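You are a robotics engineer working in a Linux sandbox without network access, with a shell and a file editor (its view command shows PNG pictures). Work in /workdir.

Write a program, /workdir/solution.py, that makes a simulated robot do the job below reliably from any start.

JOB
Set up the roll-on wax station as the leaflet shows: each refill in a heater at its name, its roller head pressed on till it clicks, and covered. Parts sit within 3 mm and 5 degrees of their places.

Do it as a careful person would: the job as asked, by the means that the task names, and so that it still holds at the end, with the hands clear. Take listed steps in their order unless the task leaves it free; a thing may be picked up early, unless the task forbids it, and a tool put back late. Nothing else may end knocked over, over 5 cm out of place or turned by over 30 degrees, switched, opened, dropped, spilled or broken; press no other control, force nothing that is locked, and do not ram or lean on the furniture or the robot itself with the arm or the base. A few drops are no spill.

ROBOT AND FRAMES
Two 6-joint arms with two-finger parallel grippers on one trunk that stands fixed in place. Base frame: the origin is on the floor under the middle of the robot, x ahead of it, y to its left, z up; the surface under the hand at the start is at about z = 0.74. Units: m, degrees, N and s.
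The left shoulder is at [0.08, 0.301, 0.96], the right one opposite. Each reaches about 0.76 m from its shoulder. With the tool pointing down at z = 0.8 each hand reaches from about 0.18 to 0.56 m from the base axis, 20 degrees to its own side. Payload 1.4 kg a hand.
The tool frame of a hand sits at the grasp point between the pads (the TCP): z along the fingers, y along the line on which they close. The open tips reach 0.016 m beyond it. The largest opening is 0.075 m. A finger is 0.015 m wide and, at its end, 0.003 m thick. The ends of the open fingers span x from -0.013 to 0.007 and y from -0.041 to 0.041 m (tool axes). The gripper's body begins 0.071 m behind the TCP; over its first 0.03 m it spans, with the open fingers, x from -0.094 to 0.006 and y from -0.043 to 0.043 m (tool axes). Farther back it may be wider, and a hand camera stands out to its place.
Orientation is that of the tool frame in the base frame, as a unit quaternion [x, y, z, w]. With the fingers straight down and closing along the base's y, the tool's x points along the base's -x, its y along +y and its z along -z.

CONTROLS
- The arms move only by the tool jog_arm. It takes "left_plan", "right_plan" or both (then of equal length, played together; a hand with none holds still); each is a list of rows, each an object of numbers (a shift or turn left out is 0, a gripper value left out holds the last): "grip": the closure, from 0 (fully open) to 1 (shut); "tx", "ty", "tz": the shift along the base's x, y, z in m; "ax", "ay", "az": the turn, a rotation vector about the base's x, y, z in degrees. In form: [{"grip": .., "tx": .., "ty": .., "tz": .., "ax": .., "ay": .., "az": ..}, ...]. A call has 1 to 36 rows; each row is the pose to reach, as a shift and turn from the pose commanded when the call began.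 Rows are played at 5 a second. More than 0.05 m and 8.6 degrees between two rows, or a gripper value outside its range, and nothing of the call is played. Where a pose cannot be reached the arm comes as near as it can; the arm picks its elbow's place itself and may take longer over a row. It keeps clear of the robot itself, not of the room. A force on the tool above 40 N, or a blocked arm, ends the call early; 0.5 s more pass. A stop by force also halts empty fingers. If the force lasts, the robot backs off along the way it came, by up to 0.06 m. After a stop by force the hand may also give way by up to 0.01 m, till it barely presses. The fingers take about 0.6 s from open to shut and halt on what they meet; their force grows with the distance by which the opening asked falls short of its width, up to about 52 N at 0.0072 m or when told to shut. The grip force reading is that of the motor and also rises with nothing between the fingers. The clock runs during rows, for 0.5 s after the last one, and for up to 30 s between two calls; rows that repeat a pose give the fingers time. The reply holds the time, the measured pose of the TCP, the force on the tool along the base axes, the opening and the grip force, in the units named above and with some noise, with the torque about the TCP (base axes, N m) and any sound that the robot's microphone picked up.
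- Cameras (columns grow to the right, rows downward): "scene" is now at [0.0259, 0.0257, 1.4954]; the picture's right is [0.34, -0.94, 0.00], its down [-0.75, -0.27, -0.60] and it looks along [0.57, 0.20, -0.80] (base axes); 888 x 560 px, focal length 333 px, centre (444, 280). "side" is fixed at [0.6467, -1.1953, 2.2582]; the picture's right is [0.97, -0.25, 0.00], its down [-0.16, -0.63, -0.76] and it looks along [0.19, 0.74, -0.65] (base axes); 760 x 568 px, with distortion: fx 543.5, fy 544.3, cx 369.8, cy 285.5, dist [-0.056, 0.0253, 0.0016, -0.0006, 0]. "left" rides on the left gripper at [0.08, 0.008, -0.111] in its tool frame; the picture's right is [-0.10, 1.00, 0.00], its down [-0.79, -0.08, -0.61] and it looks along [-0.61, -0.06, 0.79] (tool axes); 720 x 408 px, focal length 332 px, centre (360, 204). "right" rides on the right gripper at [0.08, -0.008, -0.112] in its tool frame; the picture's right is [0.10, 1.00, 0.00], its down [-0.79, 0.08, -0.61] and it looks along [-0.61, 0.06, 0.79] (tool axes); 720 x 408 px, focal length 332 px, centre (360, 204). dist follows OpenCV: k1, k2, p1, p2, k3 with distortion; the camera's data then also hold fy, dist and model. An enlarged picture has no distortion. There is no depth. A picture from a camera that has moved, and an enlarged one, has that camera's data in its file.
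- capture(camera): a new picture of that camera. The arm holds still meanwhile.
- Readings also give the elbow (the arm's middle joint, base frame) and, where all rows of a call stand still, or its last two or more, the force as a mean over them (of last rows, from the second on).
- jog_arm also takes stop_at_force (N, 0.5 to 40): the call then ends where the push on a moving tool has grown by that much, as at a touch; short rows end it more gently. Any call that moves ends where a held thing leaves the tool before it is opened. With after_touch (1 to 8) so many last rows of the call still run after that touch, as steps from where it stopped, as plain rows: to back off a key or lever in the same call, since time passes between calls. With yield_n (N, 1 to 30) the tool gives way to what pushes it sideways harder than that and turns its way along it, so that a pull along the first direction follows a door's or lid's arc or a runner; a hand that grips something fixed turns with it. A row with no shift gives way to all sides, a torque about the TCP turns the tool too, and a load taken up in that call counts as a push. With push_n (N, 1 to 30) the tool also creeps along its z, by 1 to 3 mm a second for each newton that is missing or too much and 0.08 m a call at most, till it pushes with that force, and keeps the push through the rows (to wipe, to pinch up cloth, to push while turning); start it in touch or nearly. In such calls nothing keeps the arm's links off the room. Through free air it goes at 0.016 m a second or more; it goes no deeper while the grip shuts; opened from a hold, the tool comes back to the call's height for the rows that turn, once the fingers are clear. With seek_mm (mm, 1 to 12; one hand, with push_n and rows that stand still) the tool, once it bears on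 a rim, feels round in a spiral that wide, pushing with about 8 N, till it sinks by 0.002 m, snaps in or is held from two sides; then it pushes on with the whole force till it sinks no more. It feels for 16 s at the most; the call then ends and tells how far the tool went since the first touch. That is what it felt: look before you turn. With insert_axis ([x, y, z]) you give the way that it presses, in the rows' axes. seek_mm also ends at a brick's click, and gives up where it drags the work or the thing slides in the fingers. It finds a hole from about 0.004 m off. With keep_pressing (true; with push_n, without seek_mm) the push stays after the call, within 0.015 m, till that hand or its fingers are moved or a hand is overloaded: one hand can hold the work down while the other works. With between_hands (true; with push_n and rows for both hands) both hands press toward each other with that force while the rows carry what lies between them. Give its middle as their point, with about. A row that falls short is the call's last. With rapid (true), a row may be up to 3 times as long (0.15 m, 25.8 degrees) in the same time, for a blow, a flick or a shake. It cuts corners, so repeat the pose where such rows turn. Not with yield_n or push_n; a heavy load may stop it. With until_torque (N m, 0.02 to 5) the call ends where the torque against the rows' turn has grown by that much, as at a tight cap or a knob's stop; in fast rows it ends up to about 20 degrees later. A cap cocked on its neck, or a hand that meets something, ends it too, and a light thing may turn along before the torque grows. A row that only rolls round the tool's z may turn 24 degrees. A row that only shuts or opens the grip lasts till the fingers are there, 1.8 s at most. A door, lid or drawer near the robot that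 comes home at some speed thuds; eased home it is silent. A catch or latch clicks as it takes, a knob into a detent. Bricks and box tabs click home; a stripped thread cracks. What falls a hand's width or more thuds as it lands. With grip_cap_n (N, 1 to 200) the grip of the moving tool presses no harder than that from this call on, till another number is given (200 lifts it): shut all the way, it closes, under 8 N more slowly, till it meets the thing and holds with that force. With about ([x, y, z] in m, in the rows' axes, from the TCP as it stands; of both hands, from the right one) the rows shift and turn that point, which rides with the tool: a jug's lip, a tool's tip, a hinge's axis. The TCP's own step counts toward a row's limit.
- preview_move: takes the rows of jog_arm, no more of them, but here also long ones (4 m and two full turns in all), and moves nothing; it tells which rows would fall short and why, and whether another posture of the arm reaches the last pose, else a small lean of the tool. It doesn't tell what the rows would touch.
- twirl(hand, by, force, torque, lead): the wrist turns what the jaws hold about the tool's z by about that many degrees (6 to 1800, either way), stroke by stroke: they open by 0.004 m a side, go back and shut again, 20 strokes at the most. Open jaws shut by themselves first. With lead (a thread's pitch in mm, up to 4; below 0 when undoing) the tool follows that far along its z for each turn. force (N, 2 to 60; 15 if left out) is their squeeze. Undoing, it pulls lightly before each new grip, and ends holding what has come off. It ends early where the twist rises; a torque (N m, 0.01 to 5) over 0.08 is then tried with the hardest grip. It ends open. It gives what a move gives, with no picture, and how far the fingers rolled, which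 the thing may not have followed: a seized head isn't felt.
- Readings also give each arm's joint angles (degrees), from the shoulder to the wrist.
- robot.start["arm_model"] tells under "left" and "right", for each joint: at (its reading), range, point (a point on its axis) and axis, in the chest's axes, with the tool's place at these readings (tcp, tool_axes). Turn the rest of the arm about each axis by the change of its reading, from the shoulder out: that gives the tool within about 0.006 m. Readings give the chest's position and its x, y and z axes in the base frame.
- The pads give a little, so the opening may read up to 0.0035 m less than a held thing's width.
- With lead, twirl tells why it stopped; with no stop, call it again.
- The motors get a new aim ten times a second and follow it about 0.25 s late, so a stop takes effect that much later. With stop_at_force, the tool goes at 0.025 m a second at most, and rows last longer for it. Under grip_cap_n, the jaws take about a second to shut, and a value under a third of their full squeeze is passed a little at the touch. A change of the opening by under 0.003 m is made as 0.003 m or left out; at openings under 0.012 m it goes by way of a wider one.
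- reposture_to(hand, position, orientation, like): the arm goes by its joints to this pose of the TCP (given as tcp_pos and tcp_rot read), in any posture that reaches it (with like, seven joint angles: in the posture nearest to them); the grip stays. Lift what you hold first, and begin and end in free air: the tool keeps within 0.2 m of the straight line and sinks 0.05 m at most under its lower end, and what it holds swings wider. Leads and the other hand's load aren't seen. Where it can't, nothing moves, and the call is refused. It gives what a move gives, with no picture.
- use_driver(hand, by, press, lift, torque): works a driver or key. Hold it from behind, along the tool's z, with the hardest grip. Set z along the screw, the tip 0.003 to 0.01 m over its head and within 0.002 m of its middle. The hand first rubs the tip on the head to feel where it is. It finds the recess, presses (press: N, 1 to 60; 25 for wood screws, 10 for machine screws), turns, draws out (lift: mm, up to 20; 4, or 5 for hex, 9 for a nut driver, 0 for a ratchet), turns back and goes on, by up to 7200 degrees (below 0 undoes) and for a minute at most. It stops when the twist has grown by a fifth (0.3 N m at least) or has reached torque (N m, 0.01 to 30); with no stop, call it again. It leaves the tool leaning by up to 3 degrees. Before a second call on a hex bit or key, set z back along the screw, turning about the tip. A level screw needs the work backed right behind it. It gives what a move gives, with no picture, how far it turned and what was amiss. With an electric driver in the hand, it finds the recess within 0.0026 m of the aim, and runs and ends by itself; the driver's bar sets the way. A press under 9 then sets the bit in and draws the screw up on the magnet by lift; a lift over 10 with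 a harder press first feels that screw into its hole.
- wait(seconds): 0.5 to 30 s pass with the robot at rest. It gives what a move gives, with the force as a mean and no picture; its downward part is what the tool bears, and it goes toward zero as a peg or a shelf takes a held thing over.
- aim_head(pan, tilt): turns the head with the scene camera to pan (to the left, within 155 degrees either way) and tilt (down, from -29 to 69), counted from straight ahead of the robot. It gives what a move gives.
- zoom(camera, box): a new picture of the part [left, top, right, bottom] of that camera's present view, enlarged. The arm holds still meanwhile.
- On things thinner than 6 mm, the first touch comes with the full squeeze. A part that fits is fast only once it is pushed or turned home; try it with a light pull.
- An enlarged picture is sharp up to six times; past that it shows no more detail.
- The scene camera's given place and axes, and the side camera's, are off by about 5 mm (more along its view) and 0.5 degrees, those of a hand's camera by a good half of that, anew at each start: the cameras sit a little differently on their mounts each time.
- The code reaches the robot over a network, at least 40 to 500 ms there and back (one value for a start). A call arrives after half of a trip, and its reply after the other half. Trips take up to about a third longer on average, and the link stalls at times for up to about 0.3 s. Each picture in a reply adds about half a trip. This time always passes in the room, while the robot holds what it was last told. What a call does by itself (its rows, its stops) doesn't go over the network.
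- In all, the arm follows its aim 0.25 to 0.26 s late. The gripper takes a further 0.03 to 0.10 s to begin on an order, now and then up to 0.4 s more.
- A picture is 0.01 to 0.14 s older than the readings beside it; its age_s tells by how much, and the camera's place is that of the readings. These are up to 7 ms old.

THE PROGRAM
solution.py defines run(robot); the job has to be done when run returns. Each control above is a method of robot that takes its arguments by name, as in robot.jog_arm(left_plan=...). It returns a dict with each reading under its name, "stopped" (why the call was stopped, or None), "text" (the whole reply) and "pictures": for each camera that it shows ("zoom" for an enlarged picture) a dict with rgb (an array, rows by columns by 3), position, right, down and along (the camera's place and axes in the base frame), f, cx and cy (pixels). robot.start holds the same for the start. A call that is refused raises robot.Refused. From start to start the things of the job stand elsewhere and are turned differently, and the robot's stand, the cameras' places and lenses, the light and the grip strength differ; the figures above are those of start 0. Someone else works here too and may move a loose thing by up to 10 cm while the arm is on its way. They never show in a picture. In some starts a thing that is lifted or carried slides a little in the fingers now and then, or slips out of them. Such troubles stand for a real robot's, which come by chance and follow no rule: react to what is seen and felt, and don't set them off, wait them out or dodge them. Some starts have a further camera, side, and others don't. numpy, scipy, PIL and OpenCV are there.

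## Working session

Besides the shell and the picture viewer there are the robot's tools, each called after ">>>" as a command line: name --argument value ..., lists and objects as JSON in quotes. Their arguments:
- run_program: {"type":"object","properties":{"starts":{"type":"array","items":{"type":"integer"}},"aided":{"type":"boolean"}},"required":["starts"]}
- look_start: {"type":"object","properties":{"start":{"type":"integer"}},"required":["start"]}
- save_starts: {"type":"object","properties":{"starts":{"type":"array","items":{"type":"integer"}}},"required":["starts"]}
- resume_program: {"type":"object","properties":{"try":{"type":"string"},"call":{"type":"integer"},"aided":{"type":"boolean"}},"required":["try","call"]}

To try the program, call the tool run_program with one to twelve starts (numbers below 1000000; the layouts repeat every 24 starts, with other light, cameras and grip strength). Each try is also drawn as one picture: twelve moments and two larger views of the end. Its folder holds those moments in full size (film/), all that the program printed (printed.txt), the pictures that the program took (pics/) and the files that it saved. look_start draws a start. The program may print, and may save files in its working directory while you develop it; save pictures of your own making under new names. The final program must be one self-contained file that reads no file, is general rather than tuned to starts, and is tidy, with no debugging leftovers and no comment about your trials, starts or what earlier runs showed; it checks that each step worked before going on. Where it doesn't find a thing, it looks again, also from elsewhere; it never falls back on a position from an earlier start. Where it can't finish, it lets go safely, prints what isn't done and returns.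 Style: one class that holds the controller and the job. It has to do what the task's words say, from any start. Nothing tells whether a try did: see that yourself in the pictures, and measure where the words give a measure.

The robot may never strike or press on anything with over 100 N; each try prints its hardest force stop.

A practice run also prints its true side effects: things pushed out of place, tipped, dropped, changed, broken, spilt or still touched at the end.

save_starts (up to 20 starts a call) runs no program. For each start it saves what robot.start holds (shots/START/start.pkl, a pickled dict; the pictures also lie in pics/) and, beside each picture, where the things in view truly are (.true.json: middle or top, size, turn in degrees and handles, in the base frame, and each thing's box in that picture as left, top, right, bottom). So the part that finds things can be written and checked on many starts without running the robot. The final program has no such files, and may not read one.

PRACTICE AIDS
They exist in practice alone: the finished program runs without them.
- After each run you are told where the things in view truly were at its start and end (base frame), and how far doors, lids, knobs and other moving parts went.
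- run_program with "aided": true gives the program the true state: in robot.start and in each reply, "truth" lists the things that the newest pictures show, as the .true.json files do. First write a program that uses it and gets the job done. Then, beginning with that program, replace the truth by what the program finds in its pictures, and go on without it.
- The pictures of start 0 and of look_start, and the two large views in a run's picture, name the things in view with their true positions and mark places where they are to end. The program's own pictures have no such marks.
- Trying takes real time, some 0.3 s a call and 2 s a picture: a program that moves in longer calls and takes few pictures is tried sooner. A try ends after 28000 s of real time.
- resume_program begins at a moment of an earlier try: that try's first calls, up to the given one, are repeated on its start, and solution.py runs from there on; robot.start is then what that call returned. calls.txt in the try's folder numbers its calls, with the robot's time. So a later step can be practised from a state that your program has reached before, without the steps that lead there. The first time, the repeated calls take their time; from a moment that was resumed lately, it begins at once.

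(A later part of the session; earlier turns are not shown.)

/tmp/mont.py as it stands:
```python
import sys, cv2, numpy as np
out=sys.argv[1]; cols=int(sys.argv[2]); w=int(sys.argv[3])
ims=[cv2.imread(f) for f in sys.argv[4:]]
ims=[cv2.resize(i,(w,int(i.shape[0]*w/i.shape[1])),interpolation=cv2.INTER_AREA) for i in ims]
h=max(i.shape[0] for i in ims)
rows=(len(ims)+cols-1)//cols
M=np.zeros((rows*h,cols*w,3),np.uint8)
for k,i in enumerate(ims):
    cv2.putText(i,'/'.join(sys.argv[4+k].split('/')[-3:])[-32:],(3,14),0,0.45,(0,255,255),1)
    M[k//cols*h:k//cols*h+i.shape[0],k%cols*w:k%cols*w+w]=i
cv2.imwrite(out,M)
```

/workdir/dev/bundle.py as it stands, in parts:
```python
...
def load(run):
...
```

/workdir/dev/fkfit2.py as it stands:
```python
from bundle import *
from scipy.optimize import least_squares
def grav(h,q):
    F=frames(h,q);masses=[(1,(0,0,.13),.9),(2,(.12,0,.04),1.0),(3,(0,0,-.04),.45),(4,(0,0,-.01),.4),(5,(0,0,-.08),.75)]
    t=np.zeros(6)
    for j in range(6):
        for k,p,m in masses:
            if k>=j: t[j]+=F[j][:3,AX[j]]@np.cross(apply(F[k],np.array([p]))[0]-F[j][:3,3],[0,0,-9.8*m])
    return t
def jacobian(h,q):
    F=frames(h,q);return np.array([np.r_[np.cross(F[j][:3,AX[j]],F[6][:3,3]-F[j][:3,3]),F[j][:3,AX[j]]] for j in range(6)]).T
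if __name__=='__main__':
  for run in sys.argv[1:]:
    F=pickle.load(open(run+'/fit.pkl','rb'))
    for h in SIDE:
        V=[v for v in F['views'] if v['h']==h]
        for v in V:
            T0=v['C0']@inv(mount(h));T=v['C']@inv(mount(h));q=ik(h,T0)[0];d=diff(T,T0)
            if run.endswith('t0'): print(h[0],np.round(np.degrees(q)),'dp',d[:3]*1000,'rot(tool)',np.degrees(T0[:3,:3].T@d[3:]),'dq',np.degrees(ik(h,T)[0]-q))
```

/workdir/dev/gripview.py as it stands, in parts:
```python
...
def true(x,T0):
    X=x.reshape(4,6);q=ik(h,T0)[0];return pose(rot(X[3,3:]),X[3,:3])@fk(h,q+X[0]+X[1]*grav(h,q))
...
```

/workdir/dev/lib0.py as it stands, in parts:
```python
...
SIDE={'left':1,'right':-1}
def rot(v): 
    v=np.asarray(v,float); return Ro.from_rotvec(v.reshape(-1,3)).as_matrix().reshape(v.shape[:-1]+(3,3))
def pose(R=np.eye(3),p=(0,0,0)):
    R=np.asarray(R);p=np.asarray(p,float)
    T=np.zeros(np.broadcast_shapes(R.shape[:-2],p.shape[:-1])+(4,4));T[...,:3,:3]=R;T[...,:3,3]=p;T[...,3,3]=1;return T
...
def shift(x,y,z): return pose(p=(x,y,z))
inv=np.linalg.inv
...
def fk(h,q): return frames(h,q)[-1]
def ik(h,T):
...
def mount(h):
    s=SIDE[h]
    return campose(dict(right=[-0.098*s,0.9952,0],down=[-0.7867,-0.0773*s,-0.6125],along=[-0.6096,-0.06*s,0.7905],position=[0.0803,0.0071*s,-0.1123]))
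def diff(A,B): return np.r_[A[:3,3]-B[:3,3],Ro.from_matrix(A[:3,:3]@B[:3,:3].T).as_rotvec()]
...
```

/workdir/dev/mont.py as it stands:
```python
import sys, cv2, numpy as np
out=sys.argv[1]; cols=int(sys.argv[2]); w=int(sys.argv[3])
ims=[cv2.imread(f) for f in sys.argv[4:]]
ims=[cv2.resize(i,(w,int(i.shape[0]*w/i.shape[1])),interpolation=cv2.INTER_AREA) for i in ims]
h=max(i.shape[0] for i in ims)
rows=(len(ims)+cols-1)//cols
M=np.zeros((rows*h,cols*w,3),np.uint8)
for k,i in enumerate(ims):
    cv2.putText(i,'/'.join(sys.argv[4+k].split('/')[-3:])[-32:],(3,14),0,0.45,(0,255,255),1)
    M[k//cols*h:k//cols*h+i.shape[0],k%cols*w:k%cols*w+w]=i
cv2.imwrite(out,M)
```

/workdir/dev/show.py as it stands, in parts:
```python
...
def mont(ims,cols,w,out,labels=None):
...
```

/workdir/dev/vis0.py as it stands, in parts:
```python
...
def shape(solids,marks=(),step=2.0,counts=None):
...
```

View /workdir/runs/008_start0/pics/009_zoom.png

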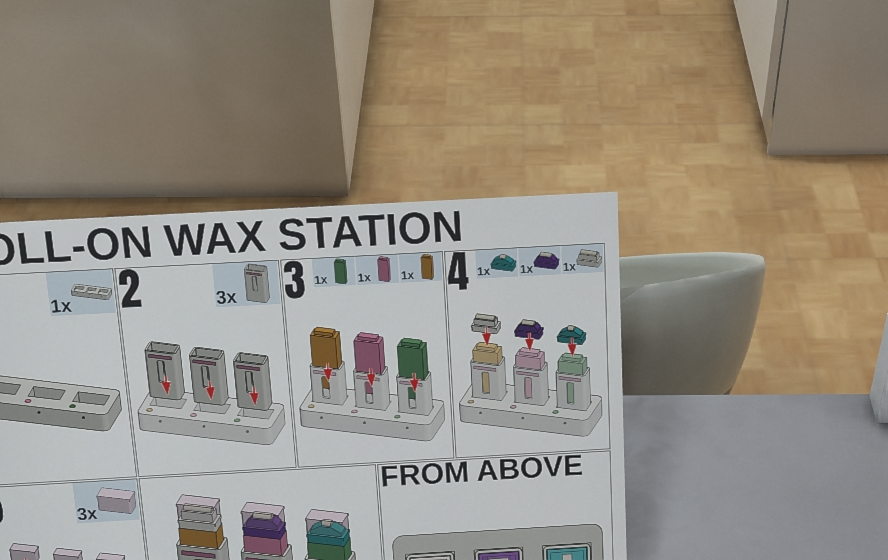

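```bash
cd /workdir; python3 dev/mont.py /tmp/g.png 2 600 runs/008_start0/pics/013_zoom.png runs/008_start0/pics/017_zoom.png runs/008_start0/pics/021_zoom.png runs/008_start0/pics/025_zoom.png; cat shots/0/pics/000_scene.true.json | head -c 1500; echo; python3 - <<'E'
import pickle
d=pickle.load(open('/workdir/shots/0/start.pkl','rb'))
print(d.keys())
print(d['text'][:1500])
E
```

```text
{"time_s": 0.0, "things": [{"name": "wax heater dock", "centre": [0.486, 0.042, 0.759], "size": [0.26, 0.096, 0.038], "yaw": -8.0, "tilt": 0, "foot_top_z": [0.74, 0.778], "box": [460, 269, 531, 367]}, {"name": "heater sleeve", "centre": [0.493, 0.363, 0.798], "size": [0.059, 0.035, 0.1], "yaw": -71.0, "tilt": 0, "foot_top_z": [0.748, 0.848], "box": [367, 253, 396, 287]}, {"name": "honey wax refill", "centre": [0.501, -0.137, 0.807], "size": [0.049, 0.025, 0.119], "yaw": -88.0, "tilt": 0, "foot_top_z": [0.748, 0.867], "box": [558, 302, 594, 338]}, {"name": "roller cover", "centre": [0.362, 0.498, 0.76], "size": [0.049, 0.025, 0.024], "yaw": -136.0, "tilt": 0, "foot_top_z": [0.748, 0.772]}, {"name": "heater sleeve", "centre": [0.39, 0.268, 0.798], "size": [0.059, 0.035, 0.1], "yaw": -162.0, "tilt": 0, "foot_top_z": [0.748, 0.848], "box": [388, 290, 409, 332]}, {"name": "rose wax refill", "centre": [0.547, -0.212, 0.807], "size": [0.049, 0.025, 0.119], "yaw": -93.0, "tilt": 0, "foot_top_z": [0.748, 0.867], "box": [590, 294, 630, 331]}, {"name": "roller cover", "centre": [0.36, 0.444, 0.76], "size": [0.049, 0.025, 0.024], "yaw": 39.0, "tilt": 0, "foot_top_z": [0.748, 0.772], "box": [327, 308, 341, 321]}, {"name": "heater sleeve", "centre": [0.581, 0.348, 0.798], "size": [0.059, 0.035, 0.1], "yaw": 172.0, "tilt": 0, "foot_top_z": [0.748, 0.848], "box": [388, 228, 412, 269]}, {"name": "aloe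 wax refill", "centre": [0.491, -0.288, 0.807], "size": [0.049, 0.025, 0.119], "yaw": -84.0, 
dict_keys(['stopped', 'text', 'clock', 'left_tcp_pos', 'left_tcp_rot', 'left_ft_force', 'left_torque', 'left_gripper_width', 'left_grip_force', 'left_joint angles', 'left_elbow', 'right_tcp_pos', 'right_tcp_rot', 'right_ft_force', 'right_torque', 'right_gripper_width', 'right_grip_force', 'right_joint angles', 'right_elbow', 'chest position', 'chest axes', 'head pan, tilt', 'pictures', 'arm_model'])
clock: 0.0
left_tcp_pos: [0.24, 0.3066, 0.9698]
left_tcp_rot: [0.007, 1.0, -0.002, -0.011]
left_ft_force: [0.1, -0.1, 0.5]
left_torque: [0.03, 0.02, 0.03]
left_gripper_width: 0.0751
left_grip_force: 0.0
left_joint angles: [-1.7, -9.3, 0.0, 115.7, 74.9, 89.7, -2.6]
left_elbow: [0.037, 0.2988, 1.2211]
right_tcp_pos: [0.3107, -0.366, 0.9666]
right_tcp_rot: [0.003, 1.0, -0.009, -0.007]
right_ft_force: [-0.5, -0.1, -0.6]
right_torque: [-0.02, 0.01, -0.01]
right_gripper_width: 0.0751
right_grip_force: 0.1
right_joint angles: [-11.9, 7.2, 0.0, 100.2, 73.3, 91.3, -11.6]
right_elbow: [0.112, -0.3111, 1.2219]
chest position: [-0.0, 0.0002, 0.9602]
chest axes: [[1.0, -0.0002, 0.0], [0.0002, 1.0, 0.0], [0.0, 0.0, 1.0]]
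head pan, tilt: [19.6, 53.0]
```

View /tmp/g.png

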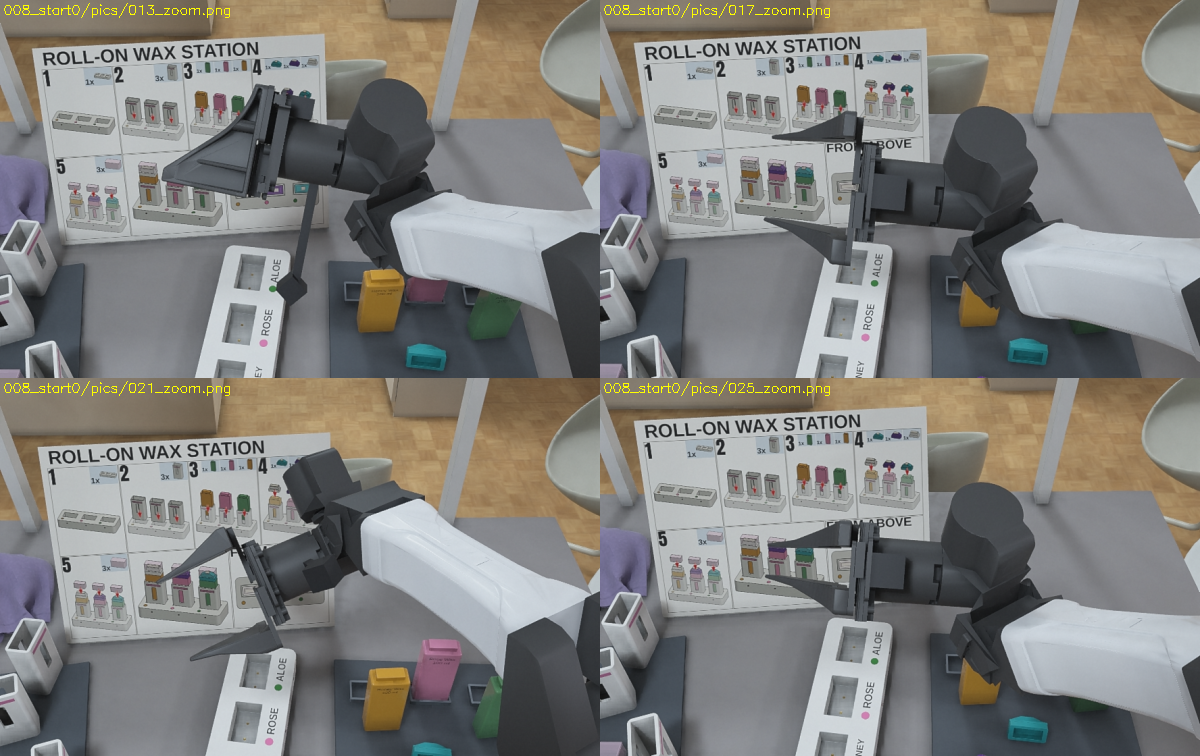

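```bash
cd /workdir
cat > dev/fkfit4.py <<'E'
from fkfit2 import *
np.set_printoptions(precision=2,suppress=True,linewidth=200)
for run in sys.argv[1:]:
    F=pickle.load(open(run+'/fit.pkl','rb'))
    for h in SIDE:
        V=[v for v in F['views'] if v['h']==h]
        for v in V: v['q']=ik(h,v['C0']@inv(mount(h)))[0];v['tau']=grav(h,v['q']);v['e']=ik(h,v['cmd'])[0]-v['q']
        def res(x):
            X=x.reshape(5,6);out=[]
            for v in V:
                q=v['q']+X[0]+X[1]*v['tau']+X[2]*v['e']
                B=shift(0.06,0.3*SIDE[h],0.96)
                d=diff(v['C'],B@pose(rot(X[4,3:]),X[4,:3])@inv(B)@fk(h,q)@mount(h)@pose(rot(X[3,3:]),X[3,:3]));out.append(d*[1000,1000,1000,57.3*4,57.3*4,57.3*4])
            return np.r_[np.concatenate(out)/.6,X[0]/.04,X[1]/np.array([.003,.003,.003,.01,.01,.01]),X[2]/.3,X[3,:3]/.003,X[3,3:]/.005,X[4,:3]/.012,X[4,3:]/.01]
        s=least_squares(res,np.zeros(30));r=s.fun[:6*len(V)].reshape(-1,6)*.6;X=s.x.reshape(5,6);sd=np.sqrt(np.diag(inv(s.jac.T@s.jac))).reshape(5,6)
        print(run[-7:],h,'rms',np.sqrt((r**2).mean(0))/[1,1,1,4,4,4],'tau range',np.min([v['tau'] for v in V],0),np.max([v['tau'] for v in V],0))
        print('   off',np.degrees(X[0]),'compl',np.degrees(X[1]),'+-',np.degrees(sd[1]),'\n   lag',X[2],'+-',sd[2],'mount',X[3,:3]*1000,np.degrees(X[3,3:]),'base',X[4,:3]*1000,np.degrees(X[4,3:]))
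        print('   e mean',np.degrees(np.mean([v['e'] for v in V],0)),'sd',np.degrees(np.std([v['e'] for v in V],0)))
E
cd dev; python3 fkfit4.py ../runs/005_start0 ../runs/005_start27; python3 - <<'E'
import pickle,json
d=pickle.load(open('/workdir/shots/0/start.pkl','rb'))
print({k:v for k,v in d['pictures']['left'].items() if k!='rgb'})
print(json.dumps(d['arm_model'],default=str)[:900])
E
```

```text
_start0 left rms [0.58 0.64 0.49 0.15 0.06 0.08] tau range [ 0.    2.97  4.52 -0.33 -0.45 -0.  ] [ 0.   11.39  5.88  0.69  0.46  0.  ]
   off [ 0.78  0.48  0.06 -3.48 -1.57  0.92] compl [ 0.    0.05 -0.13  0.86  0.77 -0.  ] +- [0.17 0.01 0.11 0.16 0.24 0.57] 
   lag [-0.38  0.02  0.   -0.06 -0.08 -0.17] +- [0.07 0.04 0.04 0.06 0.08 0.07] mount [ 2.3  -0.18  1.22] [-0.01  0.19  0.07] base [-17.71  -0.89  -1.26] [ 0.06 -1.22  0.05]
   e mean [-0.01  0.1  -0.08  0.17 -0.08 -0.12] sd [0.41 0.67 0.7  0.62 0.59 0.57]
_start0 right rms [0.79 0.55 0.29 0.1  0.11 0.1 ] tau range [ 0.    2.38  5.03 -0.06 -0.37 -0.  ] [ 0.   11.65  6.26  1.07  0.46  0.  ]
   off [-0.53  0.77 -0.14 -0.88  1.85  0.72] compl [ 0.    0.01  0.02  0.12  0.24 -0.  ] +- [0.17 0.01 0.09 0.16 0.26 0.57] 
   lag [-0.48  0.    0.03  0.01 -0.05 -0.18] +- [0.1  0.05 0.05 0.07 0.07 0.07] mount [-1.61  0.17  0.79] [-0.1  -0.17 -0.1 ] base [-3.86 -1.65 -1.25] [-0.1  -0.9  -0.03]
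   e mean [-0.   -0.12  0.45 -0.29  0.03 -0.04] sd [0.24 0.65 1.06 0.68 0.65 0.52]
start27 left rms [0.64 0.74 0.3  0.08 0.08 0.07] tau range [ 0.    3.56  4.5  -0.48 -0.39 -0.  ] [ 0.   10.22  5.99  0.93  0.44  0.  ]
   off [ 0.06 -0.17 -0.01  1.79 -0.38 -1.79] compl [ 0.    0.04 -0.01  0.51  0.35  0.  ] +- [0.17 0.02 0.09 0.14 0.22 0.57] 
   lag [-0.52 -0.12 -0.05 -0.07 -0.16 -0.18] +- [0.07 0.05 0.07 0.08 0.08 0.07] mount [-0.86 -1.95 -4.13] [-0.19 -0.07  0.  ] base [ 7.08  0.1  -2.98] [-0.03 -0.45  0.  ]
   e mean [-0.05  0.07 -0.13  0.14  0.05 -0.08] sd [0.3  0.77 0.64 0.62 0.71 0.53]
start27 right rms [0.61 0.62 0.41 0.07 0.13 0.08] tau range [ 0.    3.93  4.81 -0.35 -0.37 -0.  ] [ 0.   11.76  5.97  0.98  0.43  0.  ]
   off [ 0.09 -0.52  0.05  3.06 -1.07  1.52] compl [ 0.    0.04 -0.17  0.65  0.54 -0.  ] +- [0.17 0.01 0.1  0.14 0.25 0.57] 
   lag [-0.53 -0.02  0.07 -0.08  0.05 -0.19] +- [0.1  0.04 0.07 0.06 0.1  0.09] mount [-0.77 -0.82 -2.42] [-0.02 -0.01 -0.02] base [ 9.07  2.23 -5.16] [0.08 0.1  0.01]
   e mean [-0.07 -0.13  0.05 -0.03  0.11  0.06] sd [0.22 0.9  0.77 0.75 0.54 0.4 ]
{'position': array([0.1621, 0.3157, 1.0833]), 'right': array([ 0.1112,  0.9938, -0.008 ]), 'down': array([ 0.7996, -0.0847,  0.5945]), 'along': array([ 0.5902, -0.0724, -0.804 ]), 'f': 332.3, 'cx': 360.0, 'cy': 204.0, 'age_s': 0.048}
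{"left": {"at": [-1.72, -9.3, 0.0, 115.69, 74.87, 89.71, -2.56], "range": [[-148.0, 173.0], [-88.0, 118.0], [0.0, 0.0], [2.0, 175.0], [-88.0, 88.0], [2.0, 178.0], [-118.0, 118.0]], "point": [[0.06, 0.3, -0.0409], [0.08, 0.3006, 0.0], [0.08, 0.3006, 0.0], [0.0374, 0.2993, 0.2605], [0.2892, 0.3069, 0.2489], [0.327, 0.308, 0.1741], [0.2868, 0.3067, 0.1397]], "axis": [[0.0, 0.0, -1.0], [-0.0301, 0.9995, 0.0], [0.0, 0.0, 0.0], [-0.0301, 0.9995, 0.0], [-0.0301, 0.9995, 0.0], [0.9993, 0.0301, -0.0221], [0.0219, 0.0056, 0.9997]], "slides": [false, false, false, false, false, false, false], "tcp": [0.2399, 0.3066, 0.0097], "tool_axes": [[-0.9997, 0.0145, 0.0218], [0.0144, 0.9999, -0.006], [-0.0219, -0.0056, -0.9997]]}, "right": {"at": [-11.94, 7.16, 0.0, 100.17, 73.26, 91.28, -11.58], "range": [[-148.0, 173.0], [-88.0, 118.0], [0.0, 0.0], [2.0, 175.0], [-88.0, 88.0], [2.0, 178.0], [-118.0, 118.0]
```

```bash
cd /workdir; python3 - <<'E'
import pickle,sys
sys.path.insert(0,'dev')
from show import *
L=pickle.load(open('runs/007_start0/log.pkl','rb'))
print([(l['cam'],l['tag'],l['read'].get(l['cam']+'_gripper_width')) for l in L])
S=[l for l in L if l['tag'].startswith('own') and not l['tag'].startswith('ownz')]
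mont([l['pic']['rgb'] for l in S[:6:2]+S[5:6]],2,600,'/tmp/g.png')
E
```

```text
[('left', 'own0', 0.0751), ('left', 'ownz0', 0.0751), ('left', 'own0.2', 0.06), ('left', 'ownz0.2', 0.06), ('left', 'own0.4', 0.0449), ('left', 'ownz0.4', 0.0449), ('left', 'own0.6', 0.0299), ('left', 'ownz0.6', 0.0299), ('left', 'own0.8', 0.0151), ('left', 'ownz0.8', 0.0151), ('left', 'own1', 0.0), ('left', 'ownz1', 0.0), ('right', 'own0', 0.0751), ('right', 'ownz0', 0.0751), ('right', 'own0.2', 0.06), ('right', 'ownz0.2', 0.06), ('right', 'own0.4', 0.0449), ('right', 'ownz0.4', 0.0449), ('right', 'own0.6', 0.0299), ('right', 'ownz0.6', 0.0299), ('right', 'own0.8', 0.0151), ('right', 'ownz0.8', 0.0151), ('right', 'own1', 0.0), ('right', 'ownz1', 0.0), ('left', 'other', 0.0751), ('left', 'other', 0.0751), ('left', 'other', 0.0751), ('left', 'other', 0.0751), ('scene', 'head', None), ('scene', 'head', None), ('scene', 'head', None), ('scene', 'head', None)]
```

View /tmp/g.png

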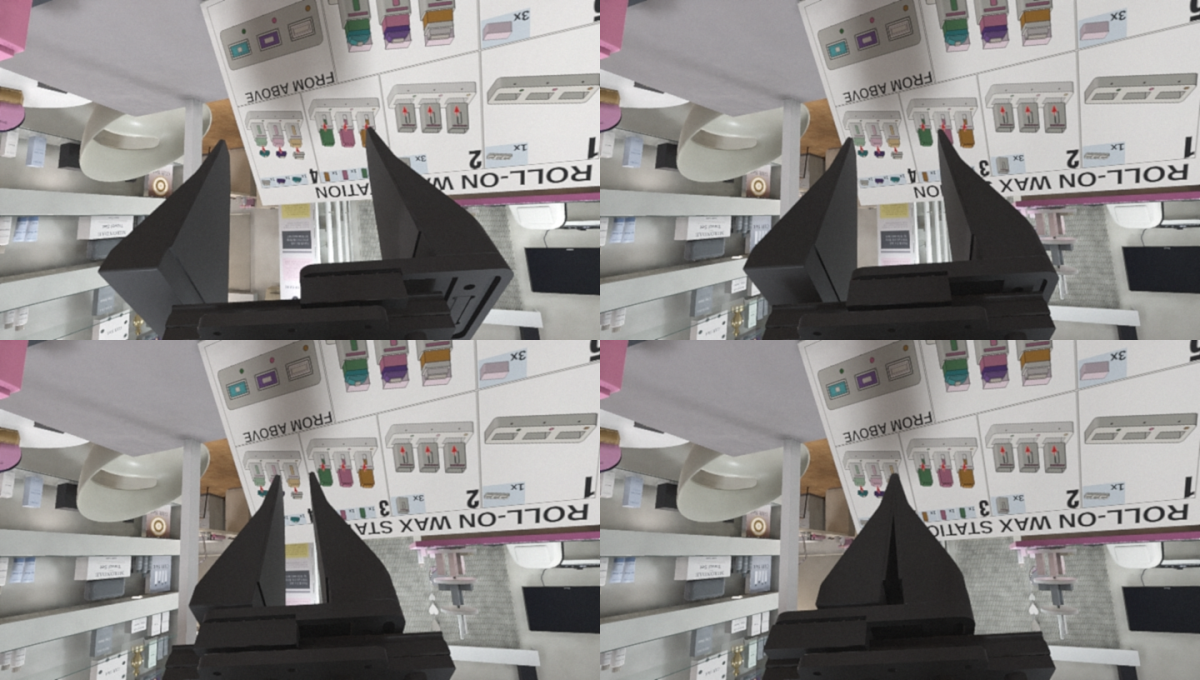

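```bash
cd /workdir; python3 - <<'E'
import pickle,sys
sys.path.insert(0,'dev')
from show import *
from vis0 import *
F=pickle.load(open('runs/005_start0/fit.pkl','rb'))
print(F.keys(), [ (k,type(v)) for k,v in F['views'][0].items()])
L=pickle.load(open('runs/005_start0/log.pkl','rb'))
print([(i,l['cam'],l['tag']) for i,l in enumerate(L)][:70])
import json,glob
for s in (0,1,5):
  T={}
  for f in glob.glob(f'shots/{s}/pics/*.true.json'):
    for t in json.load(open(f))['things']: T[t['name']]=t
  for k,t in T.items():
    if 'board' in k or 'leaf' in k: print(t)
print(open('runs/008_start0/printed.txt').read()[-1500:])
E
```

```text
dict_keys(['objs', 'views']) [('h', <class 'str'>), ('C', <class 'numpy.ndarray'>), ('C0', <class 'numpy.ndarray'>), ('read', <class 'dict'>), ('cmd', <class 'numpy.ndarray'>), ('H', <class 'numpy.ndarray'>)]
[(0, 'scene', 'park'), (1, 'left', 'full'), (2, 'left', 'heater sleeve'), (3, 'left', 'roller cover'), (4, 'left', 'heater sleeve'), (5, 'left', 'roller cover'), (6, 'left', 'full'), (7, 'left', 'heater sleeve'), (8, 'left', 'roller cover'), (9, 'left', 'roller cover'), (10, 'left', 'roller cover'), (11, 'left', 'full'), (12, 'left', 'heater sleeve'), (13, 'left', 'roller cover'), (14, 'left', 'heater sleeve'), (15, 'left', 'roller cover'), (16, 'left', 'full'), (17, 'left', 'heater sleeve'), (18, 'left', 'heater sleeve'), (19, 'left', 'roller cover'), (20, 'left', 'heater sleeve'), (21, 'left', 'full'), (22, 'left', 'heater sleeve'), (23, 'left', 'roller cover'), (24, 'left', 'heater sleeve'), (25, 'left', 'heater sleeve'), (26, 'left', 'full'), (27, 'left', 'heater sleeve'), (28, 'left', 'roller cover'), (29, 'left', 'roller cover'), (30, 'left', 'heater sleeve'), (31, 'left', 'full'), (32, 'left', 'wax heater dock'), (33, 'left', 'roller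 cover'), (34, 'left', 'heater sleeve'), (35, 'left', 'heater sleeve'), (36, 'left', 'full'), (37, 'left', 'roller cover'), (38, 'left', 'heater sleeve'), (39, 'left', 'heater sleeve'), (40, 'left', 'full'), (41, 'left', 'roller cover'), (42, 'left', 'wax heater dock'), (43, 'left', 'roller cover'), (44, 'left', 'heater sleeve'), (45, 'left', 'full'), (46, 'left', 'roller cover'), (47, 'left', 'heater sleeve'), (48, 'left', 'roller cover'), (49, 'left', 'roller cover'), (50, 'left', 'full'), (51, 'left', 'heater sleeve'), (52, 'left', 'roller cover'), (53, 'left', 'heater sleeve'), (54, 'left', 'roller cover'), (55, 'left', 'full'), (56, 'left', 'heater sleeve'), (57, 'left', 'heater sleeve'), (58, 'left', 'heater sleeve'), (59, 'left', 'roller cover'), (60, 'left', 'full'), (61, 'left', 'wax heater dock'), (62, 'left', 'full'), (63, 'left', 'roller cover'), (64, 'left', 'roller cover'), (65, 'left', 'heater sleeve'), (66, 'left', 'roller cover'), (67, 'left', 'full'), (68, 'left', 'wax heater dock'), (69, 'left', 'roller cover')]
{'name': 'right wax station board', 'centre': [0.492, -0.209, 0.748], 'size': [0.27, 0.23, 0.016], 'yaw': -93.0, 'tilt': 0, 'foot_top_z': [0.74, 0.756], 'box': [0, 182, 155, 289]}
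{'name': 'left wax station board', 'centre': [0.475, 0.403, 0.744], 'size': [0.27, 0.23, 0.008], 'yaw': -80.0, 'tilt': 0, 'foot_top_z': [0.74, 0.748], 'box': [353, 120, 567, 281]}
{'name': 'left wax station board', 'centre': [0.516, 0.211, 0.744], 'size': [0.27, 0.23, 0.008], 'yaw': -89.0, 'tilt': 0, 'foot_top_z': [0.74, 0.748], 'box': [302, 107, 518, 263]}
{'name': 'right wax station board', 'centre': [0.539, -0.388, 0.748], 'size': [0.27, 0.23, 0.016], 'yaw': -77.0, 'tilt': 0, 'foot_top_z': [0.74, 0.756], 'box': [0, 169, 159, 312]}
{'name': 'right wax station board', 'centre': [0.555, -0.379, 0.748], 'size': [0.27, 0.23, 0.016], 'yaw': -89.0, 'tilt': 0, 'foot_top_z': [0.74, 0.756], 'box': [0, 195, 154, 314]}
{'name': 'left wax station board', 'centre': [0.584, 0.221, 0.744], 'size': [0.27, 0.23, 0.008], 'yaw': -92.0, 'tilt': 0, 'foot_top_z': [0.74, 0.748], 'box': [329, 172, 535, 298]}
1 1 0.019931736728136862
1 -1 0.5251525525846734
0 1 0.5904293379454777
0 -1 0.24703608580283554
0 1 0.5904293379454777
```

```bash
mkdir -p /workdir/src; cd /workdir/src; cat > a_geometry.py <<'E'
"""Sets up the roll-on wax station in the leaflet's order: sleeves, refills, roller heads, covers.

The hand cameras match edge models of the parts. A Kalman filter turns the matches into the places of
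the parts and into corrections for the soft arms. Lengths are in metres, model drawings in millimetres.
"""
from functools import lru_cache
from types import SimpleNamespace as Record

import cv2
import numpy as np
from numpy import radians
from numpy.linalg import inv, norm
from scipy.spatial import ConvexHull
from scipy.spatial.transform import Rotation

MM = 0.001
TABLE = 0.74
UP = np.array([0.0, 0.0, 1.0])


# Rigid motions as 4 x 4 matrices; leading array dimensions broadcast.

def pose(rotation=np.eye(3), place=(0, 0, 0)):
    rotation, place = np.asarray(rotation), np.asarray(place, float)
    out = np.zeros(np.broadcast_shapes(rotation.shape[:-2], place.shape[:-1]) + (4, 4))
    out[..., :3, :3], out[..., :3, 3], out[..., 3, 3] = rotation, place, 1
    return out


def shift(x, y, z):
    return pose(place=np.stack(np.broadcast_arrays(x, y, z), -1))


def turn(axis, angle):
    angle = np.asarray(angle, float)
    out = np.zeros(angle.shape + (4, 4))
    i, j = (axis + 1) % 3, (axis + 2) % 3
    out[..., 3, 3] = out[..., axis, axis] = 1
    out[..., i, i] = out[..., j, j] = np.cos(angle)
    out[..., j, i], out[..., i, j] = np.sin(angle), -np.sin(angle)
    return out


def twist(motion):
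    """The pose of a shift and a rotation vector."""
    motion = np.asarray(motion, float)
    rotation = Rotation.from_rotvec(motion[..., 3:].reshape(-1, 3)).as_matrix()
    return pose(rotation.reshape(motion.shape[:-1] + (3, 3)), motion[..., :3])


def untwist(frame):
    vector = Rotation.from_matrix(frame[..., :3, :3].reshape(-1, 3, 3)).as_rotvec()
    return np.concatenate([frame[..., :3, 3], vector.reshape(frame.shape[:-2] + (3,))], -1)


def offset(frame, origin):
    """The shift and the turn, in base axes, that lead from origin to frame."""
    rotation = frame[..., :3, :3] @ origin[..., :3, :3].swapaxes(-1, -2)
    return untwist(pose(rotation, frame[..., :3, 3] - origin[..., :3, 3]))


def between(start, end, share):
    motion = twist(np.asarray(share)[..., None] * offset(end, start))
    return pose(motion[..., :3, :3] @ start[:3, :3], start[:3, 3] + motion[..., :3, 3])


def adjoint(frame):
    rotation = frame[:3, :3]
    return np.block([[rotation, np.cross(frame[:3, 3], rotation.T).T], [np.zeros((3, 3)), rotation]])


def apply(frame, points):
    return points @ frame[..., :3, :3].swapaxes(-1, -2) + frame[..., None, :3, 3]


def unit(vectors):
    return vectors / (norm(vectors, axis=-1, keepdims=True) + 1e-12)


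def spread(length, angle):
    """Covariance of a pose from its standard deviations in mm and degrees."""
    return np.diag(np.r_[np.ones(3) * length * MM, np.ones(3) * radians(angle)] ** 2)


E
cat > b_arm.py <<'E'
# The arm, in the frame of its shoulder. With all six joints at zero the tool points down.

AXES = (2, 1, 1, 1, 0, 2)
LINKS = shift(*np.transpose([(0, 0, 0), (0.02, 0, 0), (0, 0, 0.264), (0.245, 0, 0.06), (0, 0, -0.074), (0, 0, 0)]))
DOWN = turn(1, np.pi)
TOOL = shift(-0.044, 0, -0.1663) @ DOWN
LOWEST, HIGHEST = radians([(-140, -88, -88, -178, -88, -118), (140, 118, 85, -2, 88, 118)])
MASSES = ((1, (0, 0, 0.13), 0.9), (2, (0.12, 0, 0.04), 1.0), (3, (0, 0, -0.04), 0.45), (4, (0, 0, -0.01), 0.4),
          (5, (0, 0, -0.08), 0.75))
FRICTION = radians([0.33, 1.0, 0.5, 0.5, 0.4, 0.4])
STIFFNESS = np.array([80.0, 80.0, 80.0, 10.0, 10.0, 10.0])
OPENING = 0.075

# Where the arm truly is differs from its readings by joint offsets, sag under its weight, backlash,
# a remainder that changes with every move, and the seat of the shoulder: means and deviations.
ARM_ERROR = np.r_[np.zeros(6), radians([0, 0.03, 0, 0.5, 0.5, 0]), radians([-0.17, 0, 0, -0.03, -0.03, -0.08]),
                  np.zeros(12)]
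ARM_DOUBT = np.r_[radians([0.8, 0.8, 0.8, 2.8, 2.2, 2.2]), radians([0, 0.025, 0.08, 0.35, 0.35, 0]),
                  radians([0.06, 0.05, 0.04, 0.06, 0.06, 0.05]), radians([0.05, 0.05, 0.07, 0.1, 0.1, 0.1]),
                  0.012, 0.005, 0.005, radians([0.3, 0.8, 0.3])]
REMAINDER = slice(18, 24)


def frames(joints):
    """The frames of the six links and of the tool."""
    out = [np.eye(4)]
    for j, axis in enumerate(AXES):
        out.append(out[-1] @ LINKS[j] @ turn(axis, joints[..., j]))
    return out[1:] + [out[-1] @ TOOL]


def forward(joints):
    return frames(joints)[-1]


def inverse(tool):
    """The joint angles for a tool pose, and their distance from the limits (negative: out of reach)."""
    wrist = tool @ inv(TOOL)
    x, y, z = np.moveaxis(wrist[..., :3, 3], -1, 0)
    swing = np.arctan2(y, x)
    local = turn(2, -swing) @ wrist
    pitch = np.arctan2(local[..., 0, 2], local[..., 2, 2])
    side = -np.arcsin(np.clip(local[..., 1, 2], -1, 1))
    roll = np.arctan2(local[..., 1, 0], local[..., 1, 1])
    out, up = np.hypot(x, y) - 0.02 + 0.074 * np.sin(pitch), z + 0.074 * np.cos(pitch)
    upper, fore = 0.264, np.hypot(0.245, 0.06)
    bend = np.arccos(np.clip((out ** 2 + up ** 2 - upper ** 2 - fore ** 2) / (2 * upper * fore), -1, 1))
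    shoulder = np.arctan2(out, up) - np.arctan2(fore * np.sin(bend), upper + fore * np.cos(bend))
    elbow = bend - np.arctan2(0.245, 0.06)
    joints = np.stack([swing, shoulder, elbow, pitch - shoulder - elbow, side, roll], -1)
    return joints, np.minimum(np.minimum(joints - LOWEST, HIGHEST - joints).min(-1), bend / 2 - 0.1)


def torques(links, point, force):
    """What a force at a point asks of each joint."""
    return np.stack([(link[..., :3, axis] * np.cross(point - link[..., :3, 3], force)).sum(-1)
                     for link, axis in zip(links, AXES)], -1)


def deviation(joints, lag, error):
    """How far the links stand from where the motors read them."""
    links = frames(joints)
    weight = sum(torques(links, links[j][..., :3, :] @ np.r_[place, 1], -9.8 * mass * UP) * (np.arange(6) <= j)
                 for j, place, mass in MASSES)
    backlash = np.clip(lag / FRICTION, -1, 1)
    return error[..., :6] + error[..., 6:12] * weight + error[..., 12:18] * backlash + error[..., REMAINDER]


@lru_cache(64)
def hand_balls(opening):
    """Balls (x, y, z, radius) in the tool frame that cover the fingers, the gripper and the camera."""
    profile = ((16, -1, 3, 2), (8, -8, 4, 2), (0, -15, 5, 3), (-10, -25, 8, 3), (-21, -36, 11, 4), (-33, -48, 17, 4),
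               (-44, -63, 22, 4), (-53, -92, 26, 5))
    balls = [(x, side * (opening / 2 + y), z, 0) for z, edge, thickness, count in profile
             for x in np.linspace(edge, 7, count) for y in (0, thickness) for side in (1, -1)]
    balls += [(x, y, -74, 15) for x in (-81, -56, -31, -5) for y in (-32, 0, 32)]
    balls += [(-78, 0, -92, 20)] + [(-44, 0, z, 31) for z in (-105, -135, -165)]
    balls += [(x, 0, -112, 11) for x in (-5, 15, 35, 55)] + [(85, 0, -121, 22)]
    return np.array(balls) * MM


def arm_balls(links):
    """Centres and radii of balls that cover the upper arm, the forearm and the wrist."""
    spec = ([(1, (0, 0, z), 0.042) for z in (0.06, 0.13, 0.2, 0.264)]
            + [(2, (x, 0, 0.06), 0.036) for x in (0.05, 0.1, 0.15, 0.2, 0.245)]
            + [(3, (x, 0, -0.074), 0.034) for x in (0.035, 0.07)] + [(3, (0.03, 0, -0.03), 0.034)])
    centres = np.stack([links[j][..., :3, :] @ np.r_[place, 1] for j, place, _ in spec], -2)
    return centres, np.array([radius for _, _, radius in spec])


E
cat > /tmp/t1.py <<'E'
exec(open('/workdir/src/a_geometry.py').read()+open('/workdir/src/b_arm.py').read())
import sys,pickle;sys.path.insert(0,'/workdir/dev')
import lib0
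q=np.random.rand(5,6)*.5-[0,0,0,1,0,0]
print(abs(shift(.06,.3,.96)@forward(q)-lib0.fk('left',q)).max(), abs(inverse(forward(q))[0]-q).max())
T=twist(np.random.rand(6));d=np.random.rand(6)*1e-5
print(abs(untwist(T@twist(d)@inv(T))-adjoint(T)@d).max())
print(deviation(q,q*0,ARM_ERROR))
E
python3 /tmp/t1.py
```

```text
1.249000902703301e-16 2.220446049250313e-16
3.327657353363817e-11
[[ 0.          0.00359268  0.         -0.00377864 -0.00038876  0.        ]
 [ 0.          0.00348654  0.         -0.0057674  -0.00046659  0.        ]
 [ 0.          0.00309671  0.          0.00601829 -0.00112773  0.        ]
 [ 0.          0.00381438  0.         -0.00331778 -0.00106908  0.        ]
 [ 0.          0.00385267  0.          0.0013246  -0.00016261  0.        ]]
```

```bash
cd /workdir/src; cat > f_motion.py <<'E'
    # Moving

    def call(self, control, **arguments):
        """Uses a control and takes in its readings."""
        reply = getattr(self.robot, control)(**arguments)
        for arm in self.arms:
            if f"{arm.name}_tcp_pos" in reply:
                self.take_reading(arm, self.read_tool(arm.name, reply))
                arm.opening = reply[f"{arm.name}_gripper_width"]
        return reply

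    @staticmethod
    def read_tool(hand, reply):
        return pose(Rotation.from_quat(reply[f"{hand}_tcp_rot"]).as_matrix(), reply[f"{hand}_tcp_pos"])

    def take_reading(self, arm, tool):
        joints = inverse(inv(arm.base) @ tool)[0]
        kept = np.exp(-abs(joints - arm.joints).max() / radians(15))
        slots = arm.slots[REMAINDER]
        arm.error[REMAINDER] *= kept
        self.covariance[slots] *= kept
        self.covariance[:, slots] *= kept
        self.covariance[slots, slots] += (1 - kept ** 2) * ARM_DOUBT[REMAINDER] ** 2
        arm.joints = joints

    def solve(self, arm, tool):
        """The readings at which the true tool has that pose, and their distance from the limits."""
        joints, margin = inverse(inv(arm.base @ twist(arm.error[-6:])) @ tool)
        joints = joints - deviation(joints, 0, arm.error)
        return joints, np.minimum(margin, np.minimum(joints - LOWEST, HIGHEST - joints).min(-1))

    def play(self, arm, commands, opening=None, **options):
        """Plays joint commands as rows, with more rows in between where the steps would be too long."""
        tools, last = [], arm.command
        for command in commands:
            step = offset(forward(command), forward(last))
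            count = int(max(norm(step[:3]) / 0.044, norm(step[3:]) / radians(7.8))) + 1
            tools += list(forward(np.linspace(last, command, count + 1)[1:]))
            last = command
        for first in range(0, len(tools), 36):
            batch = np.array(tools[first:first + 36])
            rows = [dict(zip(("tx", "ty", "tz", "ax", "ay", "az"), np.r_[row[:3], np.degrees(row[3:])].tolist()))
                    for row in offset(batch, forward(arm.command))]
            if opening is not None:
                rows[0]["grip"] = float(np.clip(1 - opening / OPENING, 0, 1))
            reply = self.call("jog_arm", **{f"{arm.name}_plan": rows}, **options)
            arm.command = inverse(batch[-1])[0]
            if reply["stopped"]:
                arm.command = arm.joints.copy()
                raise Setback(f"the {arm.name} arm was stopped: {reply['stopped']}")
        return reply

    def follow(self, arm, path, **options):
        """Leads the joints along a path, each with the head start that its friction takes."""
        lead, last, commands = np.clip((arm.command - arm.joints) / FRICTION, -1, 1), arm.joints, []
        for joints in path:
            lead = np.clip(lead + (joints - last) / radians(0.1), -1, 1)
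            commands.append(joints + lead * FRICTION)
            last = joints
        return self.play(arm, commands, **options)

    def balls(self, arm, joints, opening):
        """Centres and radii of balls that cover the arm and its hand."""
        links = frames(joints + deviation(joints, 0, arm.error))
        base, hand = arm.base @ twist(arm.error[-6:]), hand_balls(round(opening, 3))
        centres, radii = arm_balls(links)
        return apply(base, np.concatenate([apply(links[-1], hand[:, :3]), centres], -2)), np.r_[hand[:, 3], radii]

    def obstacles(self, without=()):
        """Everything to keep clear of, as boxes: (pose of the middle, half the size)."""
        boxes = ROOM + ([] if self.surveyed else UNSEEN)
        for thing in self.things:
            if thing not in without and thing.parent not in self.arms:
                place = self.where(thing)
                boxes = boxes + [(place @ frame, half) for frame, half in thing.shape.boxes]
        return boxes

    def clearance(self, arm, joints, opening, boxes):
        """For each of these postures, how near the arm and what it holds come to anything."""
        centres, radii = self.balls(arm, joints, opening)
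        gap = distance(centres, radii, boxes)
        camera = centres[:, len(hand_balls(0)) - 1, None]
        gap = np.minimum(gap, (norm(camera - centres[:, -12:-3], axis=-1) - radii[-12:-3]).min(1) - 0.02)
        other = self.other(arm)
        theirs, their_radii = self.balls(other, other.joints, other.opening)
        ours = centres[:, radii > 0.012, None]
        near = norm(ours - theirs[their_radii > 0.012], axis=-1) - their_radii[their_radii > 0.012]
        gap = np.minimum(gap, near.min((1, 2)) - 0.08)
        if arm.load:
            tool = self.true_tool(arm, joints)
            gap = np.minimum(gap, distance(apply(tool @ arm.load.local, arm.load.shape.skin), 0, boxes))
        return gap

    def route(self, arm, goal):
        """A free path of the joints to the goal, raised at the shoulder or drawn in where need be."""
        boxes, start = self.obstacles(), arm.joints
        ends = self.clearance(arm, np.array([start, goal]), arm.opening, boxes)
        raised = [radians([0, -lift, fold, 0, 0, 0]) for lift, fold in ((0, 0), (7, 0), (15, 0), (28, 0), (45, 15))]
        for first, second in sorted(np.ndindex(5, 5), key=sum):
            corners = np.array([start, start + raised[first], goal + raised[second], goal])
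            corners = np.clip(corners, LOWEST + 0.02, HIGHEST - 0.02)
            path = np.concatenate([np.linspace(a, b, 16) for a, b in zip(corners, corners[1:])])
            tools = forward(path)
            steps = offset(tools[1:], tools[:-1])
            way = np.r_[0, np.cumsum(np.maximum(norm(steps[:, :3], axis=1), norm(steps[:, 3:], axis=1) * 0.3))]
            share = np.linspace(0, 1, int(way[-1] / 0.032) + 3)[1:]
            share = way[-1] * (share - 0.7 * np.sin(2 * np.pi * share) / (2 * np.pi) * min(1, 0.2 / (way[-1] + MM)))
            path = np.transpose([np.interp(share, way, column) for column in path.T])
            needed = np.minimum(ends[0] - 0.003 + 0.1 * share, ends[1] - 0.003 + 0.1 * (way[-1] - share))
            if (self.clearance(arm, path, arm.opening, boxes) >= np.minimum(needed, 0.025)).all():
                return path
        return None

    def travel(self, arm, goal, **options):
        path = self.route(arm, goal)
        if path is None:
            raise Setback(f"the {arm.name} arm finds no free way")
        self.follow(arm, path, **options)

    def park(self, arm):
        if abs(arm.joints - arm.rest).max() > radians(6):
            self.travel(arm, arm.rest)

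    def aim(self, arm, point, reach, earlier=()):
        """Takes the hand's camera to a free place above the point, away from the earlier ones."""
        around, steep, spin = np.reshape(np.meshgrid(radians(np.arange(0, 360, 20)), radians([12, 24, 36, 48]),
                                                     radians(np.arange(0, 360, 20))), (3, -1))
        cameras = (pose(place=point) @ turn(2, around) @ turn(1, steep) @ shift(0, 0, reach) @ DOWN @ turn(2, spin)
                   @ turn(0, radians(-13)))
        joints, margin = self.solve(arm, cameras @ inv(arm.camera.local))
        cost = steep + 0.25 * abs(joints - arm.joints).max(1) + 0.2 * abs(joints[:, 4:]).sum(1)
        for place in earlier:
            cost += 1.5 * np.exp(-(norm(cameras[:, :3, 3] - place, axis=1) / (0.45 * reach)) ** 2)
        usable = np.flatnonzero(margin > radians(4))
        if len(usable):
            usable = usable[self.clearance(arm, joints[usable], arm.opening, self.obstacles()) > 0.035]
        for choice in usable[np.argsort(cost[usable])][:8]:
            path = self.route(arm, joints[choice])
            if path is not None:
                self.follow(arm, path, opening=None if arm.load else 0.004)
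                return True
        return False

E
cat > /workdir/solution.py <<'E'
import pickle
exec(open('/workdir/src/a_geometry.py').read()+open('/workdir/src/b_arm.py').read())
class Setback(Exception): pass
def box(low,high):
    low,high=np.array(low,float),np.array(high,float);return pose(place=(low+high)/2),(high-low)/2
ROOM=[box((0.2,-1,0),(1.2,1,TABLE)),box((-0.3,-0.6,0.6),(0.16,0.6,0.86)),box((0.25,-1,1.38),(1.2,1,1.5))]
UNSEEN=[box((0.24,-0.7,TABLE),(0.8,0.7,0.88)),box((0.66,-0.7,TABLE),(1.2,0.7,1.02))]
def distance(centres,radii,boxes):
    gap=np.full(len(centres),1.0)
    for frame,half in boxes:
        beyond=abs(apply(inv(frame),centres))-half
        gap=np.minimum(gap,(norm(np.maximum(beyond,0),axis=-1)+np.minimum(beyond.max(-1),0)-radii).min(-1))
    return gap
def camera_pose(d):
    u,_,v=np.linalg.svd(np.transpose([d['right'],d['down'],d['along']]));return pose(u@v,d['position'])
src='class W:\n'+open('/workdir/src/f_motion.py').read();exec(src)
class D(W):
    def __init__(s,robot):
        s.robot=robot;s.arms=[];s.things=[];s.surveyed=False;s.covariance=np.zeros((60,60));s.log=[]
        for k,(name,side) in enumerate((('left',1),('right',-1))):
            base=shift(0.06,0.3*side,0.96);T=s.read_tool(name,robot.start);q=inverse(inv(base)@T)[0]
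            s.arms.append(Record(name=name,base=base,joints=q,command=q.copy(),error=ARM_ERROR.copy(),slots=np.arange(30)+30*k,opening=0.075,load=None,side=side,
                camera=Record(local=inv(T)@camera_pose(robot.start['pictures'][name])),rest=inverse(shift(0.2,0.14*side,0.05)@turn(2,radians(25*side))@turn(1,radians(-15))@DOWN)[0]))
    def other(s,a): return s.arms[a is s.arms[0]]
    def pic(s,a,box=None,tag=''):
        r=s.robot.capture(camera=a.name) if box is None else s.robot.zoom(camera=a.name,box=[int(b) for b in box])
        c=list(r['pictures'].values())[0]
        s.log.append(dict(cam=a.name,tag=tag,pic=c,command=a.command,opening=a.opening,truth=r.get('truth')));return c
def run(robot):
    s=D(robot)
    for a in s.arms:
        s.call('jog_arm',**{a.name+'_plan':[{}]});print(a.name,np.degrees(inverse(inv(a.base)@s.read_tool(a.name,robot.start))[0]-a.joints))
        s.travel(a,a.rest)
    for a in s.arms:
        seen=[]
        for p,d in (((0.5,0.0),0.45),((0.42,0.3*a.side),0.38),((0.56,0.3*a.side),0.38),((0.45,0.4*a.side),0.33),((0.45,0.22*a.side),0.3),((0.68,0.05),0.55)):
            ok=s.aim(a,(*p,0.76),d,seen)
            if not ok: print('no view',a.name,p);continue
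            c=s.pic(a,tag='full');seen.append(c['position'])
            print(a.name,p,np.round(np.degrees(a.joints)),np.round(np.degrees(a.command-a.joints),2))
            if d<0.4 and p[0]<0.5:
                C=camera_pose(c)
                for t in s.log[-1]['truth']:
                    if 'head' in t['name'] or 'cover' in t['name']:
                        v=(inv(C)@np.r_[t['centre'],1])[:3];u=c['f']*v[:2]/v[2]+[360,204]
                        if 30<u[0]<690 and 20<u[1]<300 and np.random.rand()<0.7:
                            u=np.clip(u,[120,68],[600,340]);s.pic(a,[u[0]-120,u[1]-68,u[0]+120,u[1]+68],tag='zoom')
        s.park(a)
    pickle.dump(dict(start=robot.start,log=s.log),open('log.pkl','wb'))
E
```

```text
(no output)
```

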